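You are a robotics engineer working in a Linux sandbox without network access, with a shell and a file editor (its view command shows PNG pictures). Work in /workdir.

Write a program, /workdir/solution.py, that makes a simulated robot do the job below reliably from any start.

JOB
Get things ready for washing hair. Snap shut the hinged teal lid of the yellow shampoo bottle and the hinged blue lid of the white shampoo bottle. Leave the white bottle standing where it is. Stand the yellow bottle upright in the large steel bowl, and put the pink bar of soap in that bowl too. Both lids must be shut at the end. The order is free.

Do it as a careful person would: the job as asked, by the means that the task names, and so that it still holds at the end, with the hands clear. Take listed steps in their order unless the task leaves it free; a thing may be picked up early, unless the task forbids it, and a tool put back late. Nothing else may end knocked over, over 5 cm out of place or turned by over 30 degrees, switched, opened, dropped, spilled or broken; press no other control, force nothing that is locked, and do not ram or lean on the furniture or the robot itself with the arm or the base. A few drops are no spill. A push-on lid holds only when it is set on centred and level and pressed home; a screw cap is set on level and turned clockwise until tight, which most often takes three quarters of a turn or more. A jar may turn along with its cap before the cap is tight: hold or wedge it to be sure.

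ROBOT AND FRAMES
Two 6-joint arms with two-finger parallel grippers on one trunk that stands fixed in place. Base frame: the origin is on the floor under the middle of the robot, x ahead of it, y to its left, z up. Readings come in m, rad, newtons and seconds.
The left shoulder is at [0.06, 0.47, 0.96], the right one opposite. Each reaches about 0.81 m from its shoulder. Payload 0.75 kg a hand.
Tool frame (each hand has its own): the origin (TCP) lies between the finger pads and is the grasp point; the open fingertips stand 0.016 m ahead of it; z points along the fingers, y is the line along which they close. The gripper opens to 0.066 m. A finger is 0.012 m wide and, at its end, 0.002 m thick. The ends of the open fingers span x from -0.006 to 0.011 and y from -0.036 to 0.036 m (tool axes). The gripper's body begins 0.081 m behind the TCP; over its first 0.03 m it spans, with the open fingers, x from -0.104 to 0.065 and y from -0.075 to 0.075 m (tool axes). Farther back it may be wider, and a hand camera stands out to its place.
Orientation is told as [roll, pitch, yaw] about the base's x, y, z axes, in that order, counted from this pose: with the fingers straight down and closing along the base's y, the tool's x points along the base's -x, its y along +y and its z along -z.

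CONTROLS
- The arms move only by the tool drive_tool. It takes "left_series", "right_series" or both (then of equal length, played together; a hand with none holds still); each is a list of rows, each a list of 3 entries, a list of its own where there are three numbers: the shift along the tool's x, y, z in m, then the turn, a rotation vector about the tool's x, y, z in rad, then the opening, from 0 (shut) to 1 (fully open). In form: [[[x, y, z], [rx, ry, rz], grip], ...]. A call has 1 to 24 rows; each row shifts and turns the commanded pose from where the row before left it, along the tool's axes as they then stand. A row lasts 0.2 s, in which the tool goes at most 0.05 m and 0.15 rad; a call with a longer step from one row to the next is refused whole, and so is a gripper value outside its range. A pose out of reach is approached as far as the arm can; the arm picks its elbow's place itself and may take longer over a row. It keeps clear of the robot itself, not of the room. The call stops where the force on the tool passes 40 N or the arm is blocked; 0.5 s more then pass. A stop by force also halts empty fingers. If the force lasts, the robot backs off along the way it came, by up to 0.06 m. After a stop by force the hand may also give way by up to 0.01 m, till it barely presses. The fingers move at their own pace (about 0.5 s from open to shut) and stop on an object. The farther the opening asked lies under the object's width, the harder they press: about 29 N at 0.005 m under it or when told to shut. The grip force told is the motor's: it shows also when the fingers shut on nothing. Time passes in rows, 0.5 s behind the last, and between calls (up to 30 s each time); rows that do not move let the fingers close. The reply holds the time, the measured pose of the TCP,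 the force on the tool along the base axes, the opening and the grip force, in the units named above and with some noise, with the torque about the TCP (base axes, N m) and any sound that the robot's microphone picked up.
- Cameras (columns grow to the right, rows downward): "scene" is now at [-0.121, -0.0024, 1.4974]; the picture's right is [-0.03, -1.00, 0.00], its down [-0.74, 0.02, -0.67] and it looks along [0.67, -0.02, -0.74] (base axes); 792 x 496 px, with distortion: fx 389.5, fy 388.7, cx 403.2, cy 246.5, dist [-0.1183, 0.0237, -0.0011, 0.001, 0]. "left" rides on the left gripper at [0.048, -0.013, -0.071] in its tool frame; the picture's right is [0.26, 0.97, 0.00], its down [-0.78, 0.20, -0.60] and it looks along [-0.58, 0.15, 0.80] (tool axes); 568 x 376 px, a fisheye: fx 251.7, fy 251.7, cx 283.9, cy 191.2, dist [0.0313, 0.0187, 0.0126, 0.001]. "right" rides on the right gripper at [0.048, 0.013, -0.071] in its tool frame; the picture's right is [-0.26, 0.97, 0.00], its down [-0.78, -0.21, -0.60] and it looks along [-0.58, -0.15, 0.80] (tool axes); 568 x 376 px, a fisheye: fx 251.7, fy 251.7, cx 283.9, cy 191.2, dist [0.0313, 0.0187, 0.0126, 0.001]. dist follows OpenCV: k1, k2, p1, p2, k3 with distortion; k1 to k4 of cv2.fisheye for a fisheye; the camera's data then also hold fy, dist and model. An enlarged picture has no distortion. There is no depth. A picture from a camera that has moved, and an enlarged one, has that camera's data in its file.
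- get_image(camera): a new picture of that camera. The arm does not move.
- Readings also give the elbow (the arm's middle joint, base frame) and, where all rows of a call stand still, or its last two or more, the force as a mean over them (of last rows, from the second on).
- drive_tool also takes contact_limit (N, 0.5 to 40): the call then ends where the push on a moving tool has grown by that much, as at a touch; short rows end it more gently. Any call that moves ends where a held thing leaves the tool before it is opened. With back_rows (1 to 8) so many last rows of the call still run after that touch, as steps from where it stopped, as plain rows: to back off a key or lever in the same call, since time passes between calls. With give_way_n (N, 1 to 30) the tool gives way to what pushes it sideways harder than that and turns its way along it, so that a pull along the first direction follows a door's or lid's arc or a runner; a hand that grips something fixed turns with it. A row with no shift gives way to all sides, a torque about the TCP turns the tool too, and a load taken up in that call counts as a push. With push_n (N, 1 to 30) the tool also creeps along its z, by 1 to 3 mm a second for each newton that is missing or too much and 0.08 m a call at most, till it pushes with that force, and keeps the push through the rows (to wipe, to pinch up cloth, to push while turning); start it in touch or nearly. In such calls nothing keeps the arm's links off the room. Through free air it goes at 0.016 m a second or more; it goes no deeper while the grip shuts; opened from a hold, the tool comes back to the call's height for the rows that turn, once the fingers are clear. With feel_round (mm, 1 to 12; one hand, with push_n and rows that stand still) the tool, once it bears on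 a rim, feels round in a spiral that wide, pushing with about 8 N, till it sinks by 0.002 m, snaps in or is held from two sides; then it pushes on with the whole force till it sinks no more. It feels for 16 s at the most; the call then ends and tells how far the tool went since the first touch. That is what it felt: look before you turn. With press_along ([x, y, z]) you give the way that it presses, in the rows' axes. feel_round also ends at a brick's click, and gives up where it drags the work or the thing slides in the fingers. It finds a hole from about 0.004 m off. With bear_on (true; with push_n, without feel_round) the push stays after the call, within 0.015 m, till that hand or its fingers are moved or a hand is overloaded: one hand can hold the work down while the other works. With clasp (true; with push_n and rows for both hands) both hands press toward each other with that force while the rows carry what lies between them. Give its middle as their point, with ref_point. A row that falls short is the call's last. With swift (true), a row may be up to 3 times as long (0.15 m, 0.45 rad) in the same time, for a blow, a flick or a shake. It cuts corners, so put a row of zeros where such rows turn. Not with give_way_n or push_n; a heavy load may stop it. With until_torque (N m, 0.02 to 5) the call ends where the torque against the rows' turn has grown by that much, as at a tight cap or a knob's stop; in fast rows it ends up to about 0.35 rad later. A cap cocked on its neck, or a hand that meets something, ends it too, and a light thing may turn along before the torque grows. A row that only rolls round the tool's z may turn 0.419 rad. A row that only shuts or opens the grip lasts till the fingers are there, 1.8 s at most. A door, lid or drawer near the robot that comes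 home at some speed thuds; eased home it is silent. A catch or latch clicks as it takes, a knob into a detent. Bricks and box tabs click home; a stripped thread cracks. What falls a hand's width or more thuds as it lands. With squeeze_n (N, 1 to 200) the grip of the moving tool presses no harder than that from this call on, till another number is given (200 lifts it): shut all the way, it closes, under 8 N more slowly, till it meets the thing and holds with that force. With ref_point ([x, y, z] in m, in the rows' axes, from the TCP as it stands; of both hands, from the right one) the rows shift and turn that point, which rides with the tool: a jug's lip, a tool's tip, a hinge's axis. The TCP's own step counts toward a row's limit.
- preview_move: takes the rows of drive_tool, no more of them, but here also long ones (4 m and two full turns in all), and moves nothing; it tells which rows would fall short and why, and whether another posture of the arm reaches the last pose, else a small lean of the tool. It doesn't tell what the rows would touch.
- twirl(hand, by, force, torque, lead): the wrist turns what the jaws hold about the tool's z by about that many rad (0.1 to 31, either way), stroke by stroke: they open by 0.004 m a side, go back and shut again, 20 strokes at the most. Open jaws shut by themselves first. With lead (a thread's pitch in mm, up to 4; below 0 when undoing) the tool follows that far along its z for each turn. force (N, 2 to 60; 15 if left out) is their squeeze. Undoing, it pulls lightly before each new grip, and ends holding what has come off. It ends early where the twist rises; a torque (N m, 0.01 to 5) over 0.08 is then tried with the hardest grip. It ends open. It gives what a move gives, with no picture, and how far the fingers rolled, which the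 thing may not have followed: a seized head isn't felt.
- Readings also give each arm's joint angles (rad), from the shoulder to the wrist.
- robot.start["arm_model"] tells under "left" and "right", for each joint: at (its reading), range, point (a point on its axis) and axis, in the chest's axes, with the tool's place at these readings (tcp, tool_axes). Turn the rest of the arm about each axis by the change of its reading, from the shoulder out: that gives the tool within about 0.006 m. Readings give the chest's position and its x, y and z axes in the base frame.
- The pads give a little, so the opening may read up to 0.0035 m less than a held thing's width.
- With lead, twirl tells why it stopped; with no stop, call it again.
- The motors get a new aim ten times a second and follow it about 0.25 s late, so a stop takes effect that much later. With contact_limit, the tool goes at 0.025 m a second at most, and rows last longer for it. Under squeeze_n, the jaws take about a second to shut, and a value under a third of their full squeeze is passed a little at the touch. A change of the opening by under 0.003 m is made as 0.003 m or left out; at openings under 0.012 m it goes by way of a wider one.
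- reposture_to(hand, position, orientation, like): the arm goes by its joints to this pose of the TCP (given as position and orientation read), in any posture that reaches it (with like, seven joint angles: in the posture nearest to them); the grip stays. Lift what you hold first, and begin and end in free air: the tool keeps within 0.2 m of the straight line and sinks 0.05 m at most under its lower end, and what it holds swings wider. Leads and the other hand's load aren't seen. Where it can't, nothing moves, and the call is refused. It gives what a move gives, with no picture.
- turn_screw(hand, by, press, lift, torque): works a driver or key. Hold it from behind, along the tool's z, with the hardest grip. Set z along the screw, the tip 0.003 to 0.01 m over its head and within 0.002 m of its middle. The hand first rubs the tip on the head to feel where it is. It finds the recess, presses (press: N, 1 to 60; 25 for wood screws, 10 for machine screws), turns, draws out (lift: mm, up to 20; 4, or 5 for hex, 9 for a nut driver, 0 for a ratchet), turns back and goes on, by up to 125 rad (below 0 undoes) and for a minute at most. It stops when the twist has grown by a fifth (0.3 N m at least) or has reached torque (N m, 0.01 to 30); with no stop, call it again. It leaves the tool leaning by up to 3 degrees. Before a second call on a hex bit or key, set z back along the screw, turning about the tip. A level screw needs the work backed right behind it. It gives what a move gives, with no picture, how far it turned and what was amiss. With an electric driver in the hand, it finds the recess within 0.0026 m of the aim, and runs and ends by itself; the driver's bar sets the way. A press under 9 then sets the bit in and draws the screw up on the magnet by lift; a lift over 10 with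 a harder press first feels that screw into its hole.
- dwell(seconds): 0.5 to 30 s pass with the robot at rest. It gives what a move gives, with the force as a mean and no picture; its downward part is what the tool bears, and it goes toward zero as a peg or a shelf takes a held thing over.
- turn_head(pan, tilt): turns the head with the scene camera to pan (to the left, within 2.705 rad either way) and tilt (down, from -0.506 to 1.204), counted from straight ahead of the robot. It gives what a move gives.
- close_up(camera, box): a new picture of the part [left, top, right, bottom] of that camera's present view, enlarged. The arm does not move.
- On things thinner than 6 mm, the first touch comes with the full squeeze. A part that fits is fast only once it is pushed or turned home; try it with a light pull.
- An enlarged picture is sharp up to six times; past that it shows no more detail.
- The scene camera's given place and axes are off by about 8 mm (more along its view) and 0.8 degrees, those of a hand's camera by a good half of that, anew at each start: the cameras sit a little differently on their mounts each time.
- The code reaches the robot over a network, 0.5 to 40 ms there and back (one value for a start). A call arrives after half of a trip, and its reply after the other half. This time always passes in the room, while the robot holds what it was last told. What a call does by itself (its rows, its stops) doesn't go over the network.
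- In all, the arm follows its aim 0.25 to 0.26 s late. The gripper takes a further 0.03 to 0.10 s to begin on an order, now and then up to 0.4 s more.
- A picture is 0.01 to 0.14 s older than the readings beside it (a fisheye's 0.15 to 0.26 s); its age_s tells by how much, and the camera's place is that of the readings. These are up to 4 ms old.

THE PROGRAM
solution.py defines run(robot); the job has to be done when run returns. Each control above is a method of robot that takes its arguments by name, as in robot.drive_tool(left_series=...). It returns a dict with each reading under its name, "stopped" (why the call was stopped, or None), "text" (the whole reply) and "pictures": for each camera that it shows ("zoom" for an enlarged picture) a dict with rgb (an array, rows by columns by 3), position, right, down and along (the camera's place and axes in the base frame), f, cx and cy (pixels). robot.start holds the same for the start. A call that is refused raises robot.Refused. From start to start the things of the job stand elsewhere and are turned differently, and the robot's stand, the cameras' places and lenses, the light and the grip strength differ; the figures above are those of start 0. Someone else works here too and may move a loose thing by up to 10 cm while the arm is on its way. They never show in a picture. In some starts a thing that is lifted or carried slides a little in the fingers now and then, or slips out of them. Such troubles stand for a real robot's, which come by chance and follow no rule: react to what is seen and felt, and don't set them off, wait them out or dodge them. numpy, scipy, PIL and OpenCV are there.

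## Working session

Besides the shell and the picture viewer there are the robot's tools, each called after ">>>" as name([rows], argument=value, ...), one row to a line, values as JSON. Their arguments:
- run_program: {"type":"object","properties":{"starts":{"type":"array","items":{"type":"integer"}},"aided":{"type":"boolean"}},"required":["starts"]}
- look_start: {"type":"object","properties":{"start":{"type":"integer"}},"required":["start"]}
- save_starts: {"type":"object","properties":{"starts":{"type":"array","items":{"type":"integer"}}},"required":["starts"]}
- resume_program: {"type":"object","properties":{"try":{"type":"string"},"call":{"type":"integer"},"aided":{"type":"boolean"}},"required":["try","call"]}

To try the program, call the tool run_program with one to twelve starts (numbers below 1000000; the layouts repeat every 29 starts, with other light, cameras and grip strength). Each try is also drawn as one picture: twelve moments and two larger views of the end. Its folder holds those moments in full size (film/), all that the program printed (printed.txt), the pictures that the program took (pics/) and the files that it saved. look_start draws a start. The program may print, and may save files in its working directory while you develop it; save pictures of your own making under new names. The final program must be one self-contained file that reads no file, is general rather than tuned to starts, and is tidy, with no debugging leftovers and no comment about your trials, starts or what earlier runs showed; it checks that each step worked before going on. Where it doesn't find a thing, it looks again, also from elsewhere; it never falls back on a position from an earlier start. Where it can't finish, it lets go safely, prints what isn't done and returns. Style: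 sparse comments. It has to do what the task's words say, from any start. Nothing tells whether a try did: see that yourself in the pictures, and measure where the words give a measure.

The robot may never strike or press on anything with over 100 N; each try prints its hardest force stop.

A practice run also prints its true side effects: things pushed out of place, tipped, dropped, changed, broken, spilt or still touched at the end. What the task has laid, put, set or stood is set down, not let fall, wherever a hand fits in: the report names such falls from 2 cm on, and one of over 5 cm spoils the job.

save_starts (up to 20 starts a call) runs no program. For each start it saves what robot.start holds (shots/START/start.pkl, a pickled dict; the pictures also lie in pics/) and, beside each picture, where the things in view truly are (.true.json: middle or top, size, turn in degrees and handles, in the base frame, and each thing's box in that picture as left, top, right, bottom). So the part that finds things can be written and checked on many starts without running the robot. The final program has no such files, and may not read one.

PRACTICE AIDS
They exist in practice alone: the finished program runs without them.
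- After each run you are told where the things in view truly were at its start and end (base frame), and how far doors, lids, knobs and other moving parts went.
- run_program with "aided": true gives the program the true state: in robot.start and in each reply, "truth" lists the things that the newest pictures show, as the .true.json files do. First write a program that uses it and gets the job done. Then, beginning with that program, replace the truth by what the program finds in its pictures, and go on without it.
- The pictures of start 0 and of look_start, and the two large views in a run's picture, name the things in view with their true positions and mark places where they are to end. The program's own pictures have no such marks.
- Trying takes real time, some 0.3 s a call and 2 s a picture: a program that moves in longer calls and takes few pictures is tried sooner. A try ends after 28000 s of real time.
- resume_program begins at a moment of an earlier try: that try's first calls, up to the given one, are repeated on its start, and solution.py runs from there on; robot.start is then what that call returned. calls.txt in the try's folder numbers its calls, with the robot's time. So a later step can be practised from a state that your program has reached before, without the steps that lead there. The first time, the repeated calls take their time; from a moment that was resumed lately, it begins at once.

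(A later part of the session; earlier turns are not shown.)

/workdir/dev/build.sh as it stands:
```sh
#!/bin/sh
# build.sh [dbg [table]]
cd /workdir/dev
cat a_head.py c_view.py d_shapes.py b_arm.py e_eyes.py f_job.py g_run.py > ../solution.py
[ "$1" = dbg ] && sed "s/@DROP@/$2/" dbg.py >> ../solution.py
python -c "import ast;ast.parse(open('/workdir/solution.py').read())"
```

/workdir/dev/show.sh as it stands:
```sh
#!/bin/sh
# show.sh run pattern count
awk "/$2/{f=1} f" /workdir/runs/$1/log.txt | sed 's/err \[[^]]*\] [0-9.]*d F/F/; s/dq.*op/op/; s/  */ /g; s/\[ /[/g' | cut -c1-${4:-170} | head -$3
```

```bash
cd /workdir/dev; for s in 0 20; do echo == $s; ./show.sh 026_start$s DROPPED 75 190 | grep -v nudge; done; echo == 12; grep -n -B12 -A4 "held thing left" ../runs/026_start12/log.txt | cut -c1-220 | head -30
```

```text
== 0
DROPPED 
< take_bottle TROUBLE dropped on purpose
> take_stock
 #113 l t=155.9 to [0.25 0.52 1.2 ] F [11. -0. 12.] q [1.48 0. 2.07 -0.27] op 0.0654 
 fit39 white bottle q=1.00 p [0.577 -0.235 1.049] yaw -1 up [-0.4 0.8] lid 2 moved [-0.3 0.1 -0. ] | err [-4.2 5.3 4. ] -0.5d lid -0.0 0.1s
 fit40 yellow bottle q=0.37 p [0.437 0.197 1.048] yaw 49 up [0.1 -1.5] lid 154 moved [7.4 36. 1.7] | err [-208.4 -6.9 154.7] -86.6d lid 0.0 0.4s
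 fit41 yellow bottle q=0.74 p [0.631 0.222 0.873] yaw 107 up [40.3 -40.7] lid 3 moved [-8.3 1.4 1.4] | err [-13.9 17.6 -19.6] -28.4d lid 0.0 0.2s
 fit42 yellow bottle q=0.70 p [0.535 0.183 0.96 ] yaw 97 up [20. -50.] lid 14 moved [45.7 4.5 -40. ] | err [-110.2 -21.6 67. ] -38.7d lid 0.0 0.2s
 fit43 soap q=0.75 p [0.538 -0.002 0.866] yaw -45 up [3.4 5.4] lid 0 moved [7.8 0.1 0.4] | err [6.3 2.8 -3.4] -2.6d lid 0 0.0s
 fit44 soap q=0.75 p [0.537 -0.002 0.867] yaw 135 up [3.2 5.5] lid 0 moved [6.2 0.1 1.8] | err [4.8 2.8 -2. ] -2.6d lid 0 0.1s
 survey: missing [] score 0.77 shift [0.027 0.015 -0.005] bowl err [3. 3.] 
> right_bottle
> plan_righting
< plan_righting 0.3s (<<run_path>.Arm object at 0x7f7bfecacec0>, (0.5235987755982988), (0.7853981633974483), 0)
 #121 l t=162.4 to [0.604 0.25 0.94 ] F [-20. 7. -1.] q [1.27 0.29 0.88 -0.62] op 0.0654 
 fit45 yellow bottle q=0.48 p [0.638 0.204 0.849] yaw -37 up [37.6 -42.2] lid 3 moved [6.8 -18. -24. ] | err [-7. -0.3 -43.6] 7.3d lid 0.0 0.0s
 fit46 yellow bottle q=0.43 p [0.64 0.203 0.847] yaw -43 up [37.3 -41.7] lid 3 moved [1.9 -1. -2.2] | err [-5.2 -1.3 -45.7] 0.8d lid 0.0 0.0s
< right_bottle TROUBLE the left hand does not see the yellow bottle
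> take_stock
 #124 l t=167.1 to [0.25 0.52 1.2 ] F [11. 1. 10.] q [1.51 0.01 2.06 -0.28] op 0.0654 
 fit47 white bottle q=1.00 p [0.577 -0.235 1.049] yaw -1 up [-0.4 0.8] lid 2 moved [0.3 -0.1 0.2] | err [-3.8 5.2 4.2] -0.7d lid -0.0 0.1s
 fit48 yellow bottle q=0.37 p [0.437 0.198 1.048] yaw 49 up [0.2 -1.5] lid 154 moved [7.9 36.4 1.7] | err [-207.8 -6.8 154.7] -86.6d lid 0.0 0.4s
 fit49 yellow bottle q=0.60 p [0.66 0.223 0.854] yaw 152 up [43.7 -36.9] lid 103 moved [21.8 18.6 5. ] | err [14.8 18.2 -38.5] 16.0d lid 0.0 0.2s
 fit50 yellow bottle q=0.74 p [0.631 0.222 0.874] yaw 111 up [40.2 -40.8] lid 3 moved [-6.9 17.8 24.4] | err [-13.9 17.5 -19.1] -25.0d lid 0.0 0.2s
 fit51 yellow bottle q=0.70 p [0.537 0.183 0.959] yaw 99 up [20.1 -50. ] lid 15 moved [47.4 5.3 -41. ] | err [-108.5 -21.2 66. ] -36.9d lid 0.0 0.2s
 fit52 soap q=0.73 p [0.54 -0.002 0.865] yaw -44 up [5.1 7.2] lid 0 moved [8.5 0.4 0.1] | err [7.5 3.1 -3.7] -1.9d lid 0 0.0s
 fit53 soap q=0.72 p [0.537 -0.002 0.867] yaw 136 up [4.2 6.7] lid 0 moved [6.5 0.4 1.7] | err [5.5 3.1 -2.1] -2.3d lid 0 0.1s
 survey: missing [] score 0.77 shift [0.027 0.015 -0.005] bowl err [4. 3.] 
> right_bottle
> plan_righting
< plan_righting 0.3s (<<run_path>.Arm object at 0x7f7bfecacec0>, (0.5235987755982988), (0.7853981633974483), 0)
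 #132 l t=173.9 to [0.604 0.25 0.94 ] F [-20. 7. -2.] q [1.27 0.31 0.88 -0.63] op 0.0654 
 fit54 yellow bottle q=0.48 p [0.638 0.206 0.851] yaw -32 up [38.2 -41.9] lid 2 moved [6.5 -16. -23.2] | err [-7.5 1.4 -42.3] 11.9d lid 0.0 0.0s
 fit55 yellow bottle q=0.52 p [0.636 0.207 0.851] yaw -35 up [37. -42.3] lid 2 moved [-1.3 0.9 0.2] | err [-8.8 2.3 -42.1] 9.4d lid 0.0 0.0s
 #135 l t=175.9 to [0.626 0.219 0.879] F [-22. 8. 1.] q [1.16 0.34 0.81 -0.69] op 0.0654 
 fit56 yellow bottle q=0.63 p [0.633 0.215 0.865] yaw -17 up [39.4 -41.5] lid 2 moved [-3. 8. 14.6] | err [-11.8 10.3 -27.5] 27.6d lid 0.0 0.0s
 fit57 yellow bottle q=0.41 p [0.623 0.231 0.88 ] yaw 68 up [49.6 -28.7] lid 2 moved [-10.1 15.9 14.8] | err [-21.9 26.1 -12.7] -68.0d lid 0.0 0.0s
< right_bottle TROUBLE the left hand does not see the yellow bottle
> take_stock
 #138 l t=178.5 to [0.626 0.219 0.953] F [-2. 1. -10.] q [1.02 0.29 1.01 -0.61] op 0.0654 
 #139 l t=183.5 to [0.25 0.52 1.2 ] F [10. 2. 11.] q [1.5 0.01 2.06 -0.27] op 0.0654 
 fit58 white bottle q=1.00 p [0.577 -0.235 1.049] yaw -0 up [-0.3 0.8] lid 2 moved [-0.2 0.1 -0.1] | err [-4.1 5.3 4.1] -0.2d lid -0.0 0.1s
 fit59 yellow bottle q=0.35 p [0.438 0.199 1.048] yaw 51 up [0.3 -1.6] lid 157 moved [9.3 38.3 2.1] | err [-206.9 -5.1 155.1] -84.8d lid 0.0 0.4s
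 fit60 yellow bottle q=0.74 p [0.635 0.225 0.869] yaw 28 up [41.5 -39.5] lid 6 moved [1.7 10.3 3.7] | err [-10.1 20.6 -23.8] 72.1d lid 0.0 0.1s
 fit61 yellow bottle q=0.75 p [0.631 0.222 0.874] yaw 112 up [40.2 -40.8] lid 3 moved [-2. 7.3 8.1] | err [-13.8 17.6 -19.4] -23.8d lid 0.0 0.2s
 fit62 yellow bottle q=0.71 p [0.537 0.183 0.958] yaw 99 up [19.9 -50. ] lid 15 moved [48.4 5.6 -41.7] | err [-107.9 -21. 65.3] -36.4d lid 0.0 0.2s
 fit63 soap q=0.76 p [0.54 -0.002 0.865] yaw -44 up [5.8 7.8] lid 0 moved [9.1 0.5 -0.3] | err [7.8 3.2 -4.1] -1.6d lid 0 0.0s
 fit64 soap q=0.76 p [0.538 -0.002 0.866] yaw 136 up [5.6 7.9] lid 0 moved [7.5 0.6 1. ] | err [6.3 3.3 -2.8] -1.7d lid 0 0.1s
 survey: missing [] score 0.77 shift [0.027 0.015 -0.005] bowl err [3. 3.] 
> right_bottle
> plan_righting
< plan_righting 0.3s (<<run_path>.Arm object at 0x7f7bfecacec0>, (0.5235987755982988), (0.7853981633974483), 0)
 #147 l t=190.2 to [0.604 0.25 0.94 ] F [-20. 6. -1.] q [1.27 0.31 0.88 -0.63] op 0.0654 
 fit65 yellow bottle q=0.46 p [0.638 0.204 0.85 ] yaw -42 up [37.8 -42.1] lid 3 moved [6.4 -17.9 -23.9] | err [-7.4 -0.3 -43.3] 1.8d lid 0.0 0.0s
 fit66 yellow bottle q=0.46 p [0.641 0.201 0.846] yaw -45 up [37.9 -41.6] lid 3 moved [3.4 -3. -3.3] | err [-4. -3.4 -46.6] -0.9d lid 0.0 0.0s
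 #150 l t=192.2 to [0.63 0.213 0.875] F [-23. 8. 0.] q [1.13 0.32 0.81 -0.64] op 0.0654 
 fit67 yellow bottle q=0.77 p [0.645 0.203 0.861] yaw -45 up [39.8 -40.8] lid 3 moved [4.4 2. 15. ] | err [0.4 -1.4 -31.5] -1.0d lid 0.0 0.0s
 #152 l t=193.5 to [0.644 0.204 0.863] F [-27. 10. 2.] q [1.03 0.29 0.83 -0.59] op 0.0654 
 #153 l t=194.4 to [0.644 0.204 0.863] F [-28. 11. 2.] q [1.01 0.29 0.84 -0.58] op 0.0654 
> grasp yellow bottle
 #154 grip 0.0 0.0349 28.5 y[0.561, 0.289, 0.873] y47 t89 ylid 0.1
 #156 l t=203.7 to [0.498 0.354 1.072] F [-0. -1. -14.] q [1.8 0.67 0.9 -1.07] op 0.0347 y[0.458, 0.392, 0.971] y51 t20 ylid -0.0
 fit68 yellow bottle q=0.99 p [0.485 0.37 1.055] yaw 142 up [14.2 -14.9] lid 3 moved [-11.5 12.3 -9.5] | err [-2.3 -3.1 -13.6] 1.4d lid -0.0 0.0s
 fit69 yellow bottle q=0.98 p [0.487 0.377 1.062] yaw 138 up [16.3 -10.5] lid 3 moved [1.9 7.5 6.9] | err [-0.4 4.4 -7.7] -2.8d lid -0.0 0.0s
 #160 l t=205.8 to [0.497 0.357 1.07 ] F [19. -0. -2.] q [2.03 1.26 0.73 -1.68] op 0.0347 y[0.488, 0.381, 0.965] y52 t2 ylid 0.1
 fit70 yellow bottle q=0.99 p [0.489 0.368 1.057] yaw 140 up [-1.7 -5. ] lid 3 moved [0.6 -8.5 -5.9] | err [-0.4 -10.5 -6.2] -2.2d lid 0.1 0.0s
 fit71 yellow bottle q=0.97 p [0.488 0.378 1.062] yaw 141 up [-0.7 -2.5] lid 3 moved [-0.9 10.5 5.3] | err [-1.3 -0. -0.9] -1.0d lid 0.1 0.0s
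 #164 l t=207.2 to [0.498 0.356 1.071] F [1. -2. 4.] q [2.04 1.31 0.76 -1.69] op 0.0347 y[0.487, 0.375, 0.968] y52 t2
== 20
DROPPED 
< take_bottle TROUBLE dropped on purpose
> take_stock
 #107 l t=153.0 to [0.25 0.52 1.2 ] F [1. -1. -10.] q [1.49 0.02 2.07 -0.27] op 0.0655 
 fit35 white bottle q=1.00 p [0.426 -0.337 1.047] yaw -9 up [2.3 -0.1] lid 4 moved [-0.8 0.5 0.4] | err [-5.1 2.6 2. ] -9.2d lid -0.0 0.1s
 fit36 yellow bottle q=0.60 p [0.555 0.246 0.871] yaw -158 up [56.9 -6.5] lid 0 moved [-14.5 2.1 -1.1] | err [16.4 -4.6 20.9] 28.7d lid 0.0 0.2s
 fit37 soap q=0.90 p [0.356 -0.126 0.865] yaw 120 up [23.8 6.7] lid 0 moved [1.6 -0.4 -1.7] | err [6.2 -1.7 -4.5] 4.8d lid 0 0.0s
 survey: missing [] score 0.83 shift [-0.004 0.003 0.012] bowl err [-3. 1.] 
> right_bottle
> plan_righting
< plan_righting 0.4s (<<run_path>.Arm object at 0x7f8d51d94ec0>, (0.0), (0.7853981633974483), 0)
 #113 l t=159.4 to [0.554 0.246 0.946] F [-24. 12. -5.] q [0.86 -0. 1.57 0.31] op 0.0655 
 fit38 yellow bottle q=0.60 p [0.565 0.249 0.868] yaw -177 up [55.4 -6.9] lid 0 moved [9. 3.3 -3. ] | err [25.4 -1.2 17.9] 9.5d lid 0.0 0.1s
 fit39 yellow bottle q=0.62 p [0.564 0.249 0.87 ] yaw -174 up [54.6 -7.2] lid 0 moved [-0.6 0.3 2.4] | err [24.8 -0.9 20.3] 12.7d lid 0.0 0.0s
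 #116 l t=161.2 to [0.563 0.249 0.899] F [3. -2. 5.] q [0.92 -0.01 1.45 0.28] op 0.0655 
 #117 l t=162.3 to [0.563 0.249 0.899] F [-5. 3. 2.] q [0.92 0.01 1.45 0.28] op 0.0655 
 #118 l t=163.4 to [0.563 0.249 0.899] F [-10. 4. 0.] q [0.92 -0. 1.46 0.28] op 0.0655 
 fit40 yellow bottle q=0.47 p [0.567 0.249 0.87 ] yaw -169 up [55. -6.8] lid 0 moved [2.7 -0.7 -0.1] | err [27.5 -1.7 20.2] 17.7d lid 0.0 0.0s
 #120 l t=164.9 to [0.566 0.249 0.869] F [7. -1. 6.] q [0.96 0. 1.38 0.29] op 0.0655 
 #121 l t=166.0 to [0.566 0.249 0.869] F [-5. 2. 2.] q [0.96 0. 1.38 0.29] op 0.0655 
> grasp yellow bottle
 #122 grip 0.0 0.0367 33.2 y[0.462, 0.258, 0.872] y-96 t90 ylid -0.0
 #124 l t=174.1 to [0.37 0.273 1.012] F [2. 1. -13.] q [2.26 -0.77 0.7 1.17] op 0.0367 y[0.294, 0.279, 0.936] y-99 t40 ylid 0.1
 fit41 yellow bottle q=0.40 p [0.341 0.267 1.014] yaw -163 up [12.3 -15.5] lid 0 moved [-24.8 -7.6 1.8] | err [-9.2 -3.5 16.6] 25.7d lid 0.1 0.1s
< right_bottle TROUBLE the left hand does not see the yellow bottle
> take_stock
 #126 l t=178.1 to [0.368 0.274 1.187] F [-6. 9. -15.] q [1.69 -0.5 1.2 0.72] op 0.0363 y[0.328, 0.275, 1.095] y-99 t16 ylid 0.0
 fit42 white bottle q=1.00 p [0.425 -0.337 1.047] yaw -9 up [2.2 -0.1] lid 4 moved [-0.8 0.4 -0.1] | err [-5.8 3. 1.9] -9.1d lid -0.0 0.1s
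 fit43 soap q=0.82 p [0.358 -0.126 0.862] yaw 120 up [24.9 7.1] lid 0 moved [1.9 -0.6 -2. ] | err [7.6 -2.2 -6.5] 5.1d lid 0 0.0s
 fit44 soap q=0.82 p [0.358 -0.126 0.862] yaw 120 up [24.9 7.1] lid 0 moved [1.9 -0.6 -2. ] | err [7.6 -2.2 -6.5] 5.1d lid 0 0.1s
 fit45 soap q=0.45 p [0.53 -0.157 0.865] yaw 160 up [2.4 2.6] lid 0 moved [-17. 1.7 -1.7] | err [180.4 -33. -3.7] 44.8d lid 0 0.1s
 survey: missing [] score 0.82 shift [-0.004 0.003 0.011] bowl err [-3. 1.] 
> stand_bottle
< stand_bottle TROUBLE there is no safe way to stand the yellow bottle in the bowl
> take_stock
 fit46 white bottle q=1.00 p [0.425 -0.337 1.047] yaw -9 up [2.1 -0.1] lid 4 moved [0.2 -0.1 0.1] | err [-5.6 2.9 2. ] -9.2d lid -0.0 0.1s
 fit47 soap q=0.83 p [0.357 -0.126 0.863] yaw 121 up [25. 7.] lid 0 moved [1.2 -0.2 -1.7] | err [7.5 -2.2 -6.2] 5.5d lid 0 0.0s
 fit48 soap q=0.84 p [0.357 -0.126 0.863] yaw 121 up [25. 7.] lid 0 moved [1.2 -0.2 -1.7] | err [7.5 -2.2 -6.2] 5.5d lid 0 0.1s
 fit49 soap q=0.56 p [0.551 -0.18 0.865] yaw 105 up [31.2 -2.3] lid 0 moved [7.9 -13. -1.5] | err [200.5 -55.6 -3.5] -9.6d lid 0 0.1s
 survey: missing [] score 0.82 shift [-0.004 0.003 0.011] bowl err [-3. 1.] y[0.329, 0.275, 1.096] y-99 t16
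> stand_bottle
 #137 l t=183.9 to [0.319 -0.051 1.188] F [-12. 24. -21.] q [0.81 -0.02 1.17 -0. ] op 0.0363 y[0.304, -0.024, 1.095] y-154 t16
 fit50 yellow bottle q=0.72 p [0.314 -0.044 1.186] yaw 122 up [5.8 -14.1] lid 0 moved [-4.6 7.2 -2.5] | err [2.6 3.8 2.7] 5.8d lid 0.0 0.0s
 survey: missing [] score 0.64 shift [-0.004 0.003 0.013] bowl err [-1. -0.] 
 fit51 yellow bottle q=1.00 p [0.314 -0.046 1.187] yaw 117 up [5.9 -14.4] lid 0 moved [-0.5 -1.9 3.1] | err [2.1 1.9 3.5] 0.6d lid 0.0 0.0s
 #143 l t=188.0 to [0.362 -0.129 1.09 ] F [15. -27. 2.] q [1.08 0.01 0.5 -0.01] op 0.0363 y[0.359, -0.122, 0.988] y-154 t1
 #144 l t=189.8 to [0.362 -0.129 1.055] F [9. -17. 17.] q [1.16 0.01 0.37 -0.01] op 0.0363 s[0.35, -0.124, 0.868] y-65 t1 y[0.354, -0.126, 0.98] y-154 t1 ylid -0.0
 #145 l t=191.7 to [0.362 -0.129 1.055] F [9. -17. 24.] q [1.18 0.01 0.38 -0.01] op 0.0363 s[0.349, -0.124, 0.868] y-65 t1 y[0.352, -0.124, 0.98] y-154 t2
< stand_bottle TROUBLE the yellow bottle does not come down freely on the floor of the bowl
> take_stock
 #148 l t=196.6 to [0.354 -0.115 1.192] F [2. -5. -10.] q [0.82 -0. 0.77 0.03] op 0.0363 s[0.349, -0.123, 0.869] y-65 t0 y[0.343, -0.114, 1.073] y-154 t1 ylid 0.0
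 fit52 white bottle q=1.00 p [0.425 -0.337 1.047] yaw -8 up [2.1 -0. ] lid 4 moved [0. -0. -0.] | err [-5.6 2.8 1.9] -8.4d lid -0.0 0.1s
 fit53 soap q=0.92 p [0.358 -0.126 0.862] yaw 121 up [22.2 5.3] lid 0 moved [8.2 -2.9 -4.9] | err [8.6 -3. -6.9] 5.9d lid 0 0.1s
 survey: missing [] score 0.75 shift [-0.004 0.003 0.011] bowl err [-3. 1.] 
> stand_bottle
 #153 l t=199.0 to [0.409 -0.069 1.192] F [5. -7. -7.] q [0.82 0.19 0.83 -0.2 ] op 0.0363 y[0.405, -0.059, 1.098] y-153 t2
 fit54 yellow bottle q=0.73 p [0.406 -0.059 1.192] yaw 123 up [-0.1 -0.1] lid 0 moved [0.6 1.8 -0.9] | err [2.7 2.7 -2.9] 6.0d lid 0.0 0.0s
 survey: missing [] score 0.69 shift [-0.004 0.003 0.012] bowl err [-2. 0.] 
 fit55 yellow bottle q=1.00 p [0.408 -0.06 1.191] yaw 117 up [0.4 -1.2] lid 0 moved [2. -1.5 1.1] | err [4.7 1.2 -4. ] -0.3d lid 0.0 0.0s
 #159 l t=201.7 to [0.422 -0.091 1.14 ] F [18. -25. 7.] q [0.95 0.22 0.64 -0.24] op 0.0363 y[0.414, -0.086, 1.043] y-154 t2
 #160 l t=203.2 to [0.422 -0.091 1.121] F [18. -26. 5.] q [1.02 0.26 0.57 -0.28] op 0.0363 y[0.418, -0.084, 1.021] y-153 t1
 #161 l t=207.6 to [0.376 -0.118 1.057] F [14. -15. 15.] q [1.2 0.09 0.35 -0.14] op 0.0363 s[0.349, -0.123, 0.868] y-65 t0 y[0.384, -0.104, 0.98] y-154 t4 ylid -0.0
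< stand_bottle TROUBLE the yellow bottle does not come down freely on the floor of the bowl
> take_stock
 #164 l t=212.4 to [0.381 -0.103 1.195] F [-0. 2. -14.] q [0.81 0.03 0.75 -0.08] op 0.0363 s[0.349, -0.124, 0.869] y-65 t0 y[0.376, -0.095, 1.098] y-153 t4 ylid 0.0
 fit56 white bottle q=1.00 p [0.425 -0.337 1.047] yaw -8 up [2. 0.1] lid 4 moved [0.1 -0.1 0.1] | err [-5.5 2.8 2.1] -8.3d lid -0.0 0.1s
 fit57 soap q=0.86 p [0.359 -0.127 0.86 ] yaw 120 up [23.2 7.1] lid 0 moved [1.4 -0.8 -2.2] | err [9.8 -2.7 -9.1] 5.2d lid 0 0.0s
 survey: missing [] score 0.75 shift [-0.004 0.003 0.012] bowl err [-3. 1.] 
> stand_bottle
 #169 l t=214.5 to [0.41 -0.073 1.194] F [10. -17. 1.] q [0.85 0.2 0.79 -0.2 ] op 0.0363 y[0.404, -0.06, 1.095] y-153 t3 ylid -0.0
 fit58 yellow bottle q=0.75 p [0.406 -0.063 1.189] yaw 122 up [0.9 -1.9] lid 1 moved [-1.8 1.5 1.3] | err [2.6 2.7 -2.2] 5.6d lid -0.0 0.0s
== 12
118-  #94 l t=128.3 to [0.509 0.388 1.071] err [-0.2  3.9 -2.8] 1.1d F [-1.  1.  4.] q [ 1.59  1.1   1.45 -1.79] dq 0.01 op 0.0659 
119-  fit33 yellow bottle q=0.82 p [0.523 0.326 1.05 ] yaw 4 up [-1.2  3.2] lid 3 moved [-0.3  2.   9.8] | err [4.7 2.6 4.8] 0.7d lid -0.0 0.0s
120-  #96 l t=129.9 to [0.516 0.351 1.06 ] err [-0.2  1.2  2.9] 0.6d F [16.  4.  2.] q [ 1.62  1.14  1.33 -1.78] dq 0.01 op 0.0659 
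121-  #97 l t=131.0 to [0.516 0.351 1.06 ] err [ 0.8 -0.9 -2.9] 0.6d F [4. 2. 7.] q [ 1.64  1.15  1.32 -1.78] dq 0.01 op 0.0659 
122-  #98 l t=132.1 to [0.516 0.351 1.06 ] err [-1.5 -1.3 -0.3] 0.7d F [-2. -2. -9.] q [ 1.63  1.14  1.34 -1.79] dq 0.01 op 0.0659 
123-  fit34 yellow bottle q=0.89 p [0.52  0.33  1.051] yaw 5 up [-1.6  3.6] lid 3 moved [-2.3  3.8  1.3] | err [2.4 6.4 6.2] 2.0d lid -0.0 0.0s
124-  #100 l t=133.5 to [0.521 0.329 1.048] err [ 1.2  3.  -1.2] 0.7d F [3. 2. 6.] q [ 1.67  1.18  1.24 -1.81] dq 0.02 op 0.0659 
125-  #101 l t=134.6 to [0.521 0.329 1.048] err [ 0.3 -0.8 -0.2] 0.4d F [-16.  -1.  -3.] q [ 1.66  1.16  1.25 -1.78] dq 0.01 op 0.0659 
126-> grasp yellow bottle
127-  #102 grip 0.0 0.0429 33.1 y[0.52, 0.324, 0.947] y-87 t0
128-  #103 l t=137.4 to [0.522 0.328 1.068] err [ 0.8  0.1 -5.3] 0.9d F [ -1.  -2. -14.] q [ 1.6   1.13  1.28 -1.72] dq 0.01 op 0.0429 y[0.52, 0.325, 0.962] y-87 t1
129-  fit35 yellow bottle q=0.88 p [0.523 0.33  1.063] yaw 8 up [ 1.7 -1.9] lid 3 moved [ 2.1 -0.4 -3. ] | err [2.3 6.  3.9] 5.1d lid -0.0 0.0s
130:  !! call 105 stopped in row 4 (left hand): the held thing left the tool; the commanded pose is now the measured one None [0.7, 0.1, 0.1] [0.5, -0.3, 0.2]
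131:< take_bottle TROUBLE the left arm did not get there: stopped in row 4 (left hand): the held thing left the tool; the commanded pose is now the measured one
132-> take_stock
133-  #106 grip 1.0 0.0659 0.1 y[0.513, 0.319, 0.947] y-89 t0
134-  #107 l t=145.4 to [0.25 0.52 1.2 ] err [-3.7  0.7  0.9] 1.1d F [8. 0. 8.] q [ 1.51  0.01  2.06 -0.27] dq 0.02 op 0.0659 y[0.513, 0.32, 0.947] y-89 t0
135-  fit36 white bottle q=1.00 p [ 0.525 -0.238  1.046] yaw -5 up [0.6 0.2] lid 4 moved [ 0.3 -0.2 -0.1] | err [-5.6  1.9  0.6] -4.8d lid -0.0 0.1s
```

```bash
cd /workdir/dev; ./build.sh dbg
```

```text
(no output)
```

>>> run_program(starts=[113,119,120,121,122,123,124,125,126,127,128,129], aided=true)

```text
start 113: the program ran to its end; ended at 227 s after 176 calls; force stops 0; side effects: none; picture: runs/027_start113/film.png
truly, at the start (base frame, m): shampoo bottle flip lid middle [0.502, -0.24, 1.066], turned to 100.0 degrees (shut 0.0, open 150.0); junior shampoo bottle flip lid middle [0.462, 0.314, 1.064], turned to 110.0 degrees (shut 0.0, open 150.0); junior shampoo bottle middle [0.489, 0.331, 0.947], turned 122.0 degrees; steel mixing bowl middle [0.476, 0.009, 0.912], turned -179.0 degrees; bar of soap middle [0.466, 0.228, 0.865], turned 155.0 degrees; shampoo bottle middle [0.53, -0.24, 0.947], turned 90.0 degrees
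truly, at the end (base frame, m): shampoo bottle flip lid middle [0.53, -0.24, 1.05], turned to -0.0 degrees (shut 0.0, open 150.0); junior shampoo bottle flip lid middle [0.459, -0.007, 1.054], turned to -0.0 degrees (shut 0.0, open 150.0); junior shampoo bottle middle [0.459, -0.007, 0.951], turned 131.0 degrees; steel mixing bowl middle [0.477, 0.008, 0.912], turned -179.0 degrees; bar of soap middle [0.502, 0.021, 0.869], turned 117.0 degrees
truly, parts that move: shampoo bottle flip lid turns from 0 (shut) to 150 (open) degrees: 100 at the start, -0 to 100 on the way, -0 at the end; junior shampoo bottle flip lid turns from 0 (shut) to 150 (open) degrees: 110 at the start, -0 to 110 on the way, -0 at the end; right table drawer slides from 0 (shut) to 320 (open) mm: 0 at the start, 0 to 0 on the way, 0 at the end; left bulb wall of the blue bottle slides from 0 (shut) to 4 (open) mm: -0 at the start, -0 to -0 on the way, -0 at the end; left table drawer slides from 0 (shut) to 320 (open) mm: 0 at the start, 0 to 0 on the way, 0 at the end; left bulb wall of the serum bottle slides from 0 (shut) to 4 (open) mm: -0 at the start, -0 to -0 on the way, -0 at the end; right bulb wall of the blue bottle slides from 0 (shut) to 4 (open) mm: -0 at the start, -0 to -0 on the way, -0 at the end
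Trouble: the yellow bottle's lid does not follow the finger
Trouble: the yellow bottle's lid does not follow the finger
Trouble: the yellow bottle's lid does not follow the finger
Done.

start 119: the program ran to its end; ended at 168 s after 139 calls; force stops 0; side effects: none; picture: runs/027_start119/film.png
truly, at the start (base frame, m): shampoo bottle flip lid middle [0.552, -0.24, 1.066], turned to 100.0 degrees (shut 0.0, open 150.0); junior shampoo bottle flip lid middle [0.576, 0.337, 1.064], turned to 110.0 degrees (shut 0.0, open 150.0); junior shampoo bottle middle [0.607, 0.341, 0.947], turned 98.0 degrees; steel mixing bowl middle [0.504, -0.04, 0.912], turned -82.0 degrees; bar of soap middle [0.488, 0.311, 0.865], turned -22.0 degrees; shampoo bottle middle [0.58, -0.24, 0.947], turned 90.0 degrees
truly, at the end (base frame, m): shampoo bottle flip lid middle [0.581, -0.24, 1.05], turned to -0.0 degrees (shut 0.0, open 150.0); junior shampoo bottle flip lid middle [0.532, -0.018, 1.054], turned to -0.0 degrees (shut 0.0, open 150.0); junior shampoo bottle middle [0.531, -0.019, 0.951], turned 126.0 degrees; steel mixing bowl middle [0.505, -0.04, 0.912], turned -82.0 degrees; bar of soap middle [0.496, -0.055, 0.869], turned -53.0 degrees
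truly, parts that move: shampoo bottle flip lid turns from 0 (shut) to 150 (open) degrees: 100 at the start, 0 to 100 on the way, -0 at the end; junior shampoo bottle flip lid turns from 0 (shut) to 150 (open) degrees: 110 at the start, -0 to 110 on the way, -0 at the end; right table drawer slides from 0 (shut) to 320 (open) mm: 0 at the start, 0 to 0 on the way, 0 at the end; right bulb wall of the blue bottle slides from 0 (shut) to 4 (open) mm: -0 at the start, -0 to -0 on the way, -0 at the end; left bulb wall of the blue bottle slides from 0 (shut) to 4 (open) mm: -0 at the start, -0 to -0 on the way, -0 at the end; left table drawer slides from 0 (shut) to 320 (open) mm: 0 at the start, 0 to 0 on the way, 0 at the end; left bulb wall of the serum bottle slides from 0 (shut) to 4 (open) mm: -0 at the start, -0 to -0 on the way, -0 at the end; right bulb wall of the serum bottle slides from 0 (shut) to 4 (open) mm: -0 at the start, -0 to -0 on the way, -0 at the end
Trouble: the yellow bottle is not where it was
Done.

start 120: the program ran to its end; ended at 279 s after 234 calls; force stops 0; side effects: none; picture: runs/027_start120/film.png
truly, at the start (base frame, m): shampoo bottle flip lid middle [0.552, -0.29, 1.066], turned to 100.0 degrees (shut 0.0, open 150.0); junior shampoo bottle flip lid middle [0.632, 0.242, 1.064], turned to 110.0 degrees (shut 0.0, open 150.0); junior shampoo bottle middle [0.62, 0.213, 0.947], turned -22.0 degrees; steel mixing bowl middle [0.535, -0.093, 0.912], turned 90.0 degrees; bar of soap middle [0.443, 0.101, 0.865], turned -104.0 degrees
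truly, at the end (base frame, m): shampoo bottle flip lid middle [0.58, -0.29, 1.05], turned to -0.0 degrees (shut 0.0, open 150.0); junior shampoo bottle flip lid middle [0.515, -0.074, 1.054], turned to -0.0 degrees (shut 0.0, open 150.0); junior shampoo bottle middle [0.515, -0.073, 0.951], turned 19.0 degrees; steel mixing bowl middle [0.535, -0.093, 0.912], turned 90.0 degrees; bar of soap middle [0.559, -0.112, 0.869], turned -128.0 degrees
truly, parts that move: shampoo bottle flip lid turns from 0 (shut) to 150 (open) degrees: 100 at the start, -0 to 100 on the way, -0 at the end; junior shampoo bottle flip lid turns from 0 (shut) to 150 (open) degrees: 110 at the start, -0 to 110 on the way, -0 at the end; right table drawer slides from 0 (shut) to 320 (open) mm: 0 at the start, 0 to 0 on the way, 0 at the end; left bulb wall of the blue bottle slides from 0 (shut) to 4 (open) mm: -0 at the start, -0 to -0 on the way, -0 at the end; right bulb wall of the blue bottle slides from 0 (shut) to 4 (open) mm: -0 at the start, -0 to -0 on the way, -0 at the end; left table drawer slides from 0 (shut) to 320 (open) mm: 0 at the start, 0 to 0 on the way, 0 at the end; left bulb wall of the serum bottle slides from 0 (shut) to 4 (open) mm: -0 at the start, -0 to -0 on the way, -0 at the end; right bulb wall of the serum bottle slides from 0 (shut) to 4 (open) mm: -0 at the start, -0 to -0 on the way, -0 at the end
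Trouble: the yellow bottle's lid did not click
Trouble: the yellow bottle's lid did not click
Trouble: the yellow bottle's lid did not click
Trouble: the yellow bottle's lid did not click
Trouble: the yellow bottle's lid did not click
Not done: snap the yellow bottle's lid shut

start 121: the program ran to its end; ended at 190 s after 145 calls; force stops 0; side effects: none; picture: runs/027_start121/film.png
truly, at the start (base frame, m): shampoo bottle flip lid middle [0.402, -0.44, 1.066], turned to 100.0 degrees (shut 0.0, open 150.0); junior shampoo bottle flip lid middle [0.528, 0.115, 1.064], turned to 110.0 degrees (shut 0.0, open 150.0); junior shampoo bottle middle [0.498, 0.106, 0.947], turned -73.0 degrees; steel mixing bowl middle [0.374, -0.197, 0.912], turned -106.0 degrees; bar of soap middle [0.286, 0.067, 0.865], turned -48.0 degrees; right bulb wall of the serum bottle middle [0.589, 0.517, 0.948], slid to -0.0 (shut 0.0, open 0.004); left bulb wall of the serum bottle middle [0.591, 0.513, 0.948], slid to -0.0 (shut 0.0, open 0.004); shampoo bottle middle [0.43, -0.44, 0.947], turned 90.0 degrees; dropper middle [0.59, 0.515, 0.898], turned -70.0 degrees; hair oil bottle middle [0.59, 0.515, 0.889], turned -70.0 degrees; bottle cap middle [0.645, 0.415, 0.925], turned -65.0 degrees; funnel middle [0.614, -0.254, 0.963], turned -100.0 degrees; peppermint oil bottle middle [0.645, 0.415, 0.889], turned -65.0 degrees
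truly, at the end (base frame, m): shampoo bottle flip lid middle [0.43, -0.44, 1.05], turned to -0.0 degrees (shut 0.0, open 150.0); junior shampoo bottle flip lid middle [0.36, -0.176, 1.054], turned to -0.0 degrees (shut 0.0, open 150.0); junior shampoo bottle middle [0.36, -0.177, 0.951], turned -139.0 degrees; steel mixing bowl middle [0.374, -0.197, 0.912], turned -106.0 degrees; bar of soap middle [0.396, -0.214, 0.869], turned -130.0 degrees; shampoo bottle middle [0.43, -0.44, 0.947], turned 90.0 degrees; left bulb wall of the serum bottle middle [0.591, 0.513, 0.948], slid to -0.0 (shut 0.0, open 0.004); dropper middle [0.59, 0.515, 0.898], turned -70.0 degrees
truly, parts that move: shampoo bottle flip lid turns from 0 (shut) to 150 (open) degrees: 100 at the start, -0 to 100 on the way, -0 at the end; junior shampoo bottle flip lid turns from 0 (shut) to 150 (open) degrees: 110 at the start, -0 to 110 on the way, -0 at the end; right bulb wall of the serum bottle slides from 0 (shut) to 4 (open) mm: -0 at the start, -0 to -0 on the way, -0 at the end; left bulb wall of the serum bottle slides from 0 (shut) to 4 (open) mm: -0 at the start, -0 to -0 on the way, -0 at the end; right table drawer slides from 0 (shut) to 320 (open) mm: 0 at the start, 0 to 0 on the way, 0 at the end; right bulb wall of the blue bottle slides from 0 (shut) to 4 (open) mm: -0 at the start, -0 to -0 on the way, -0 at the end; left bulb wall of the blue bottle slides from 0 (shut) to 4 (open) mm: -0 at the start, -0 to -0 on the way, -0 at the end; left table drawer slides from 0 (shut) to 320 (open) mm: 0 at the start, 0 to 0 on the way, 0 at the end
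Done.

start 122: the program ran to its end; ended at 163 s after 129 calls; force stops 0; side effects: none; picture: runs/027_start122/film.png
truly, at the start (base frame, m): shampoo bottle flip lid middle [0.552, -0.24, 1.066], turned to 100.0 degrees (shut 0.0, open 150.0); junior shampoo bottle flip lid middle [0.579, 0.33, 1.064], turned to 110.0 degrees (shut 0.0, open 150.0); junior shampoo bottle middle [0.561, 0.304, 0.947], turned -35.0 degrees; steel mixing bowl middle [0.53, -0.009, 0.912], turned -3.0 degrees; bar of soap middle [0.442, 0.216, 0.865], turned -52.0 degrees; shampoo bottle middle [0.58, -0.24, 0.947], turned 90.0 degrees
truly, at the end (base frame, m): shampoo bottle flip lid middle [0.58, -0.24, 1.05], turned to -0.0 degrees (shut 0.0, open 150.0); junior shampoo bottle flip lid middle [0.561, 0.012, 1.054], turned to -0.0 degrees (shut 0.0, open 150.0); junior shampoo bottle middle [0.561, 0.012, 0.951], turned -52.0 degrees; steel mixing bowl middle [0.533, -0.01, 0.912], turned -3.0 degrees; bar of soap middle [0.531, -0.03, 0.869], turned -45.0 degrees
truly, parts that move: shampoo bottle flip lid turns from 0 (shut) to 150 (open) degrees: 100 at the start, -0 to 100 on the way, -0 at the end; junior shampoo bottle flip lid turns from 0 (shut) to 150 (open) degrees: 110 at the start, -0 to 110 on the way, -0 at the end; right table drawer slides from 0 (shut) to 320 (open) mm: 0 at the start, 0 to 0 on the way, 0 at the end; left bulb wall of the blue bottle slides from 0 (shut) to 4 (open) mm: -0 at the start, -0 to -0 on the way, -0 at the end; left table drawer slides from 0 (shut) to 320 (open) mm: 0 at the start, 0 to 0 on the way, 0 at the end; left bulb wall of the serum bottle slides from 0 (shut) to 4 (open) mm: -0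 at the start, -0 to -0 on the way, -0 at the end; right bulb wall of the blue bottle slides from 0 (shut) to 4 (open) mm: -0 at the start, -0 to -0 on the way, -0 at the end
Done.

start 123: the program ran to its end; ended at 162 s after 122 calls; force stops 0; side effects: none; picture: runs/027_start123/film.png
truly, at the start (base frame, m): shampoo bottle flip lid middle [0.502, -0.19, 1.066], turned to 100.0 degrees (shut 0.0, open 150.0); junior shampoo bottle flip lid middle [0.511, 0.35, 1.064], turned to 110.0 degrees (shut 0.0, open 150.0); junior shampoo bottle middle [0.525, 0.322, 0.947], turned 26.0 degrees; steel mixing bowl middle [0.494, 0.036, 0.912], turned 91.0 degrees; bar of soap middle [0.394, 0.326, 0.865], turned 16.0 degrees; shampoo bottle middle [0.53, -0.19, 0.947], turned 90.0 degrees
truly, at the end (base frame, m): shampoo bottle flip lid middle [0.53, -0.19, 1.05], turned to -0.0 degrees (shut 0.0, open 150.0); junior shampoo bottle flip lid middle [0.517, 0.053, 1.054], turned to -0.0 degrees (shut 0.0, open 150.0); junior shampoo bottle middle [0.517, 0.053, 0.951], turned -49.0 degrees; steel mixing bowl middle [0.494, 0.036, 0.912], turned 91.0 degrees; bar of soap middle [0.471, 0.03, 0.869], turned -62.0 degrees
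truly, parts that move: shampoo bottle flip lid turns from 0 (shut) to 150 (open) degrees: 100 at the start, -0 to 100 on the way, -0 at the end; junior shampoo bottle flip lid turns from 0 (shut) to 150 (open) degrees: 110 at the start, -0 to 110 on the way, -0 at the end; right table drawer slides from 0 (shut) to 320 (open) mm: 0 at the start, 0 to 0 on the way, 0 at the end; left bulb wall of the blue bottle slides from 0 (shut) to 4 (open) mm: -0 at the start, -0 to -0 on the way, -0 at the end; right bulb wall of the blue bottle slides from 0 (shut) to 4 (open) mm: -0 at the start, -0 to -0 on the way, -0 at the end; left table drawer slides from 0 (shut) to 320 (open) mm: 0 at the start, 0 to 0 on the way, 0 at the end
Done.

start 124: the program ran to its end; ended at 169 s after 141 calls; force stops 0; side effects: none; picture: runs/027_start124/film.png
truly, at the start (base frame, m): shampoo bottle flip lid middle [0.502, -0.19, 1.066], turned to 100.0 degrees (shut 0.0, open 150.0); junior shampoo bottle flip lid middle [0.581, 0.283, 1.064], turned to 110.0 degrees (shut 0.0, open 150.0); junior shampoo bottle middle [0.608, 0.267, 0.947], turned 59.0 degrees; steel mixing bowl middle [0.52, 0.05, 0.912], turned -90.0 degrees; bar of soap middle [0.425, 0.391, 0.865], turned -58.0 degrees; shampoo bottle middle [0.53, -0.19, 0.947], turned 90.0 degrees
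truly, at the end (base frame, m): shampoo bottle flip lid middle [0.531, -0.19, 1.05], turned to -0.0 degrees (shut 0.0, open 150.0); junior shampoo bottle flip lid middle [0.543, 0.07, 1.054], turned to -0.0 degrees (shut 0.0, open 150.0); junior shampoo bottle middle [0.543, 0.07, 0.951], turned -34.0 degrees; steel mixing bowl middle [0.52, 0.05, 0.912], turned -90.0 degrees; bar of soap middle [0.498, 0.042, 0.869], turned -47.0 degrees
truly, parts that move: shampoo bottle flip lid turns from 0 (shut) to 150 (open) degrees: 100 at the start, -0 to 100 on the way, -0 at the end; junior shampoo bottle flip lid turns from 0 (shut) to 150 (open) degrees: 110 at the start, -0 to 110 on the way, -0 at the end; right table drawer slides from 0 (shut) to 320 (open) mm: 0 at the start, 0 to 0 on the way, 0 at the end; left bulb wall of the blue bottle slides from 0 (shut) to 4 (open) mm: -0 at the start, -0 to -0 on the way, -0 at the end; right bulb wall of the blue bottle slides from 0 (shut) to 4 (open) mm: -0 at the start, -0 to -0 on the way, -0 at the end; left table drawer slides from 0 (shut) to 320 (open) mm: 0 at the start, 0 to 0 on the way, 0 at the end; left bulb wall of the serum bottle slides from 0 (shut) to 4 (open) mm: -0 at the start, -0 to -0 on the way, -0 at the end; right bulb wall of the serum bottle slides from 0 (shut) to 4 (open) mm: -0 at the start, -0 to -0 on the way, -0 at the end
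Trouble: the yellow bottle does not come down freely on the floor of the bowl
Done.

start 125: the program ran to its end; ended at 154 s after 117 calls; force stops 0; side effects: none; picture: runs/027_start125/film.png
truly, at the start (base frame, m): shampoo bottle flip lid middle [0.552, -0.24, 1.066], turned to 100.0 degrees (shut 0.0, open 150.0); junior shampoo bottle flip lid middle [0.604, 0.301, 1.064], turned to 110.0 degrees (shut 0.0, open 150.0); junior shampoo bottle middle [0.629, 0.32, 0.947], turned 127.0 degrees; steel mixing bowl middle [0.522, -0.029, 0.912], turned 95.0 degrees; bar of soap middle [0.478, 0.181, 0.865], turned -175.0 degrees; shampoo bottle middle [0.58, -0.24, 0.947], turned 90.0 degrees
truly, at the end (base frame, m): shampoo bottle flip lid middle [0.58, -0.24, 1.05], turned to -0.0 degrees (shut 0.0, open 150.0); junior shampoo bottle flip lid middle [0.51, -0.047, 1.054], turned to -0.0 degrees (shut 0.0, open 150.0); junior shampoo bottle middle [0.509, -0.047, 0.951], turned 124.0 degrees; steel mixing bowl middle [0.523, -0.03, 0.912], turned 95.0 degrees; bar of soap middle [0.549, -0.015, 0.869], turned 121.0 degrees
truly, parts that move: shampoo bottle flip lid turns from 0 (shut) to 150 (open) degrees: 100 at the start, -0 to 100 on the way, -0 at the end; junior shampoo bottle flip lid turns from 0 (shut) to 150 (open) degrees: 110 at the start, -0 to 110 on the way, -0 at the end; right table drawer slides from 0 (shut) to 320 (open) mm: 0 at the start, 0 to 0 on the way, 0 at the end; left bulb wall of the blue bottle slides from 0 (shut) to 4 (open) mm: -0 at the start, -0 to -0 on the way, -0 at the end; right bulb wall of the blue bottle slides from 0 (shut) to 4 (open) mm: -0 at the start, -0 to -0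 on the way, -0 at the end; left table drawer slides from 0 (shut) to 320 (open) mm: 0 at the start, 0 to 0 on the way, 0 at the end; left bulb wall of the serum bottle slides from 0 (shut) to 4 (open) mm: -0 at the start, -0 to -0 on the way, -0 at the end
Done.

start 126: the program ran to its end; ended at 226 s after 187 calls; force stops 0; side effects: none; picture: runs/027_start126/film.png
truly, at the start (base frame, m): shampoo bottle flip lid middle [0.502, -0.29, 1.066], turned to 100.0 degrees (shut 0.0, open 150.0); junior shampoo bottle flip lid middle [0.519, 0.214, 1.064], turned to 110.0 degrees (shut 0.0, open 150.0); junior shampoo bottle middle [0.549, 0.223, 0.947], turned 106.0 degrees; steel mixing bowl middle [0.474, -0.059, 0.912], turned 79.0 degrees; bar of soap middle [0.435, 0.21, 0.865], turned 139.0 degrees; shampoo bottle middle [0.53, -0.29, 0.947], turned 90.0 degrees
truly, at the end (base frame, m): shampoo bottle flip lid middle [0.53, -0.29, 1.05], turned to -0.0 degrees (shut 0.0, open 150.0); junior shampoo bottle flip lid middle [0.482, -0.047, 1.054], turned to -0.0 degrees (shut 0.0, open 150.0); junior shampoo bottle middle [0.482, -0.047, 0.951], turned -152.0 degrees; steel mixing bowl middle [0.469, -0.058, 0.912], turned 80.0 degrees; bar of soap middle [0.43, -0.085, 0.877], turned 125.0 degrees
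truly, parts that move: shampoo bottle flip lid turns from 0 (shut) to 150 (open) degrees: 100 at the start, -0 to 100 on the way, -0 at the end; junior shampoo bottle flip lid turns from 0 (shut) to 150 (open) degrees: 110 at the start, -0 to 110 on the way, -0 at the end; right table drawer slides from 0 (shut) to 320 (open) mm: 0 at the start, 0 to 0 on the way, 0 at the end; left bulb wall of the blue bottle slides from 0 (shut) to 4 (open) mm: -0 at the start, -0 to -0 on the way, -0 at the end; right bulb wall of the blue bottle slides from 0 (shut) to 4 (open) mm: -0 at the start, -0 to -0 on the way, -0 at the end; left table drawer slides from 0 (shut) to 320 (open) mm: 0 at the start, 0 to 0 on the way, 0 at the end; left bulb wall of the serum bottle slides from 0 (shut) to 4 (open) mm: -0 at the start, -0 to -0 on the way, -0 at the end
Trouble: the left hand does not see the yellow bottle
Trouble: the left hand does not see the yellow bottle
Done.

start 127: the program ran to its end; ended at 155 s after 117 calls; force stops 0; side effects: none; picture: runs/027_start127/film.png
truly, at the start (base frame, m): shampoo bottle flip lid middle [0.452, -0.29, 1.066], turned to 100.0 degrees (shut 0.0, open 150.0); junior shampoo bottle flip lid middle [0.494, 0.289, 1.064], turned to 110.0 degrees (shut 0.0, open 150.0); junior shampoo bottle middle [0.515, 0.312, 0.947], turned 138.0 degrees; steel mixing bowl middle [0.465, -0.07, 0.912], turned 93.0 degrees; bar of soap middle [0.355, 0.167, 0.865], turned 151.0 degrees; shampoo bottle middle [0.48, -0.29, 0.947], turned 90.0 degrees
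truly, at the end (base frame, m): shampoo bottle flip lid middle [0.481, -0.29, 1.05], turned to -0.0 degrees (shut 0.0, open 150.0); junior shampoo bottle flip lid middle [0.446, -0.086, 1.054], turned to -0.0 degrees (shut 0.0, open 150.0); junior shampoo bottle middle [0.446, -0.086, 0.951], turned 122.0 degrees; steel mixing bowl middle [0.466, -0.071, 0.912], turned 93.0 degrees; bar of soap middle [0.493, -0.063, 0.869], turned 111.0 degrees; shampoo bottle middle [0.48, -0.29, 0.947], turned 90.0 degrees
truly, parts that move: shampoo bottle flip lid turns from 0 (shut) to 150 (open) degrees: 100 at the start, 0 to 100 on the way, -0 at the end; junior shampoo bottle flip lid turns from 0 (shut) to 150 (open) degrees: 110 at the start, 0 to 110 on the way, -0 at the end; right table drawer slides from 0 (shut) to 320 (open) mm: 0 at the start, 0 to 0 on the way, 0 at the end; left bulb wall of the blue bottle slides from 0 (shut) to 4 (open) mm: -0 at the start, -0 to -0 on the way, -0 at the end; left table drawer slides from 0 (shut) to 320 (open) mm: 0 at the start, 0 to 0 on the way, 0 at the end; left bulb wall of the serum bottle slides from 0 (shut) to 4 (open) mm: -0 at the start, -0 to -0 on the way, -0 at the end; right bulb wall of the serum bottle slides from 0 (shut) to 4 (open) mm: -0 at the start, -0 to -0 on the way, -0 at the end; right bulb wall of the blue bottle slides from 0 (shut) to 4 (open) mm: -0 at the start, -0 to -0 on the way, -0 at the end
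Done.

start 128: the program ran to its end; ended at 196 s after 149 calls; force stops 0; side effects: none; picture: runs/027_start128/film.png
truly, at the start (base frame, m): shampoo bottle flip lid middle [0.502, -0.24, 1.066], turned to 100.0 degrees (shut 0.0, open 150.0); junior shampoo bottle flip lid middle [0.55, 0.326, 1.064], turned to 110.0 degrees (shut 0.0, open 150.0); junior shampoo bottle middle [0.519, 0.324, 0.947], turned -87.0 degrees; steel mixing bowl middle [0.456, -0.056, 0.912], turned 180.0 degrees; bar of soap middle [0.525, 0.178, 0.865], turned 102.0 degrees; shampoo bottle middle [0.53, -0.24, 0.947], turned 90.0 degrees
truly, at the end (base frame, m): shampoo bottle flip lid middle [0.53, -0.24, 1.05], turned to -0.0 degrees (shut 0.0, open 150.0); junior shampoo bottle flip lid middle [0.438, -0.071, 1.054], turned to -0.0 degrees (shut 0.0, open 150.0); junior shampoo bottle middle [0.438, -0.071, 0.951], turned -73.0 degrees; steel mixing bowl middle [0.456, -0.056, 0.912], turned 180.0 degrees; bar of soap middle [0.481, -0.042, 0.869], turned 119.0 degrees
truly, parts that move: shampoo bottle flip lid turns from 0 (shut) to 150 (open) degrees: 100 at the start, -0 to 100 on the way, -0 at the end; junior shampoo bottle flip lid turns from 0 (shut) to 150 (open) degrees: 110 at the start, -0 to 110 on the way, -0 at the end; right table drawer slides from 0 (shut) to 320 (open) mm: 0 at the start, 0 to 0 on the way, 0 at the end; left bulb wall of the blue bottle slides from 0 (shut) to 4 (open) mm: -0 at the start, -0 to -0 on the way, -0 at the end; left table drawer slides from 0 (shut) to 320 (open) mm: 0 at the start, 0 to 0 on the way, 0 at the end; left bulb wall of the serum bottle slides from 0 (shut) to 4 (open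) mm: -0 at the start, -0 to -0 on the way, -0 at the end; right bulb wall of the blue bottle slides from 0 (shut) to 4 (open) mm: -0 at the start, -0 to -0 on the way, -0 at the end
Trouble: the left arm did not get there: stopped in row 7 (left hand): the held thing left the tool; the commanded pose is now the measured one
Done.

start 129: the program ran to its end; ended at 156 s after 170 calls; force stops 0; side effects: shampoo tipped; picture: runs/027_start129/film.png
truly, at the start (base frame, m): shampoo bottle flip lid middle [0.552, -0.29, 1.066], turned to 100.0 degrees (shut 0.0, open 150.0); junior shampoo bottle flip lid middle [0.546, 0.279, 1.064], turned to 110.0 degrees (shut 0.0, open 150.0); junior shampoo bottle middle [0.577, 0.287, 0.947], turned 104.0 degrees; steel mixing bowl middle [0.511, -0.101, 0.912], turned -86.0 degrees; bar of soap middle [0.463, 0.213, 0.865], turned -130.0 degrees; shampoo bottle middle [0.58, -0.29, 0.947], turned 90.0 degrees
truly, at the end (base frame, m): shampoo bottle flip lid middle [0.581, -0.29, 1.05], turned to -0.0 degrees (shut 0.0, open 150.0); junior shampoo bottle flip lid middle [0.806, 0.336, 0.902], turned to 107.5 degrees (shut 0.0, open 150.0); junior shampoo bottle middle [0.692, 0.312, 0.872], turned 102.0 degrees; steel mixing bowl middle [0.511, -0.101, 0.912], turned -86.0 degrees; bar of soap middle [0.519, -0.092, 0.869], turned 40.0 degrees
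truly, parts that move: shampoo bottle flip lid turns from 0 (shut) to 150 (open) degrees: 100 at the start, -0 to 100 on the way, -0 at the end; junior shampoo bottle flip lid turns from 0 (shut) to 150 (open) degrees: 110 at the start, 107.5 to 110 on the way, 107.5 at the end; right table drawer slides from 0 (shut) to 320 (open) mm: 0 at the start, 0 to 0 on the way, 0 at the end; left bulb wall of the blue bottle slides from 0 (shut) to 4 (open) mm: -0 at the start, -0 to -0 on the way, -0 at the end; right bulb wall of the blue bottle slides from 0 (shut) to 4 (open) mm: -0 at the start, -0 to -0 on the way, -0 at the end; left table drawer slides from 0 (shut) to 320 (open) mm: 0 at the start, 0 to 0 on the way, 0 at the end; left bulb wall of the serum bottle slides from 0 (shut) to 4 (open) mm: -0 at the start, -0 to -0 on the way, -0 at the end
Trouble: the white bottle's lid does not follow the finger
Trouble: the left hand does not see the yellow bottle
Trouble: there is no safe way to stand the yellow bottle up
Trouble: there is no safe way to stand the yellow bottle up
Trouble: there is no safe way to stand the yellow bottle up
Trouble: there is no safe way to stand the yellow bottle up
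Trouble: there is no safe way to stand the yellow bottle up
Trouble: there is no safe way to stand the yellow bottle up
Trouble: there is no safe way to stand the yellow bottle up
Trouble: there is no safe way to stand the yellow bottle up
Trouble: there is no safe way to stand the yellow bottle up
Not done: snap the yellow bottle's lid shut; stand the yellow bottle in the bowl
```

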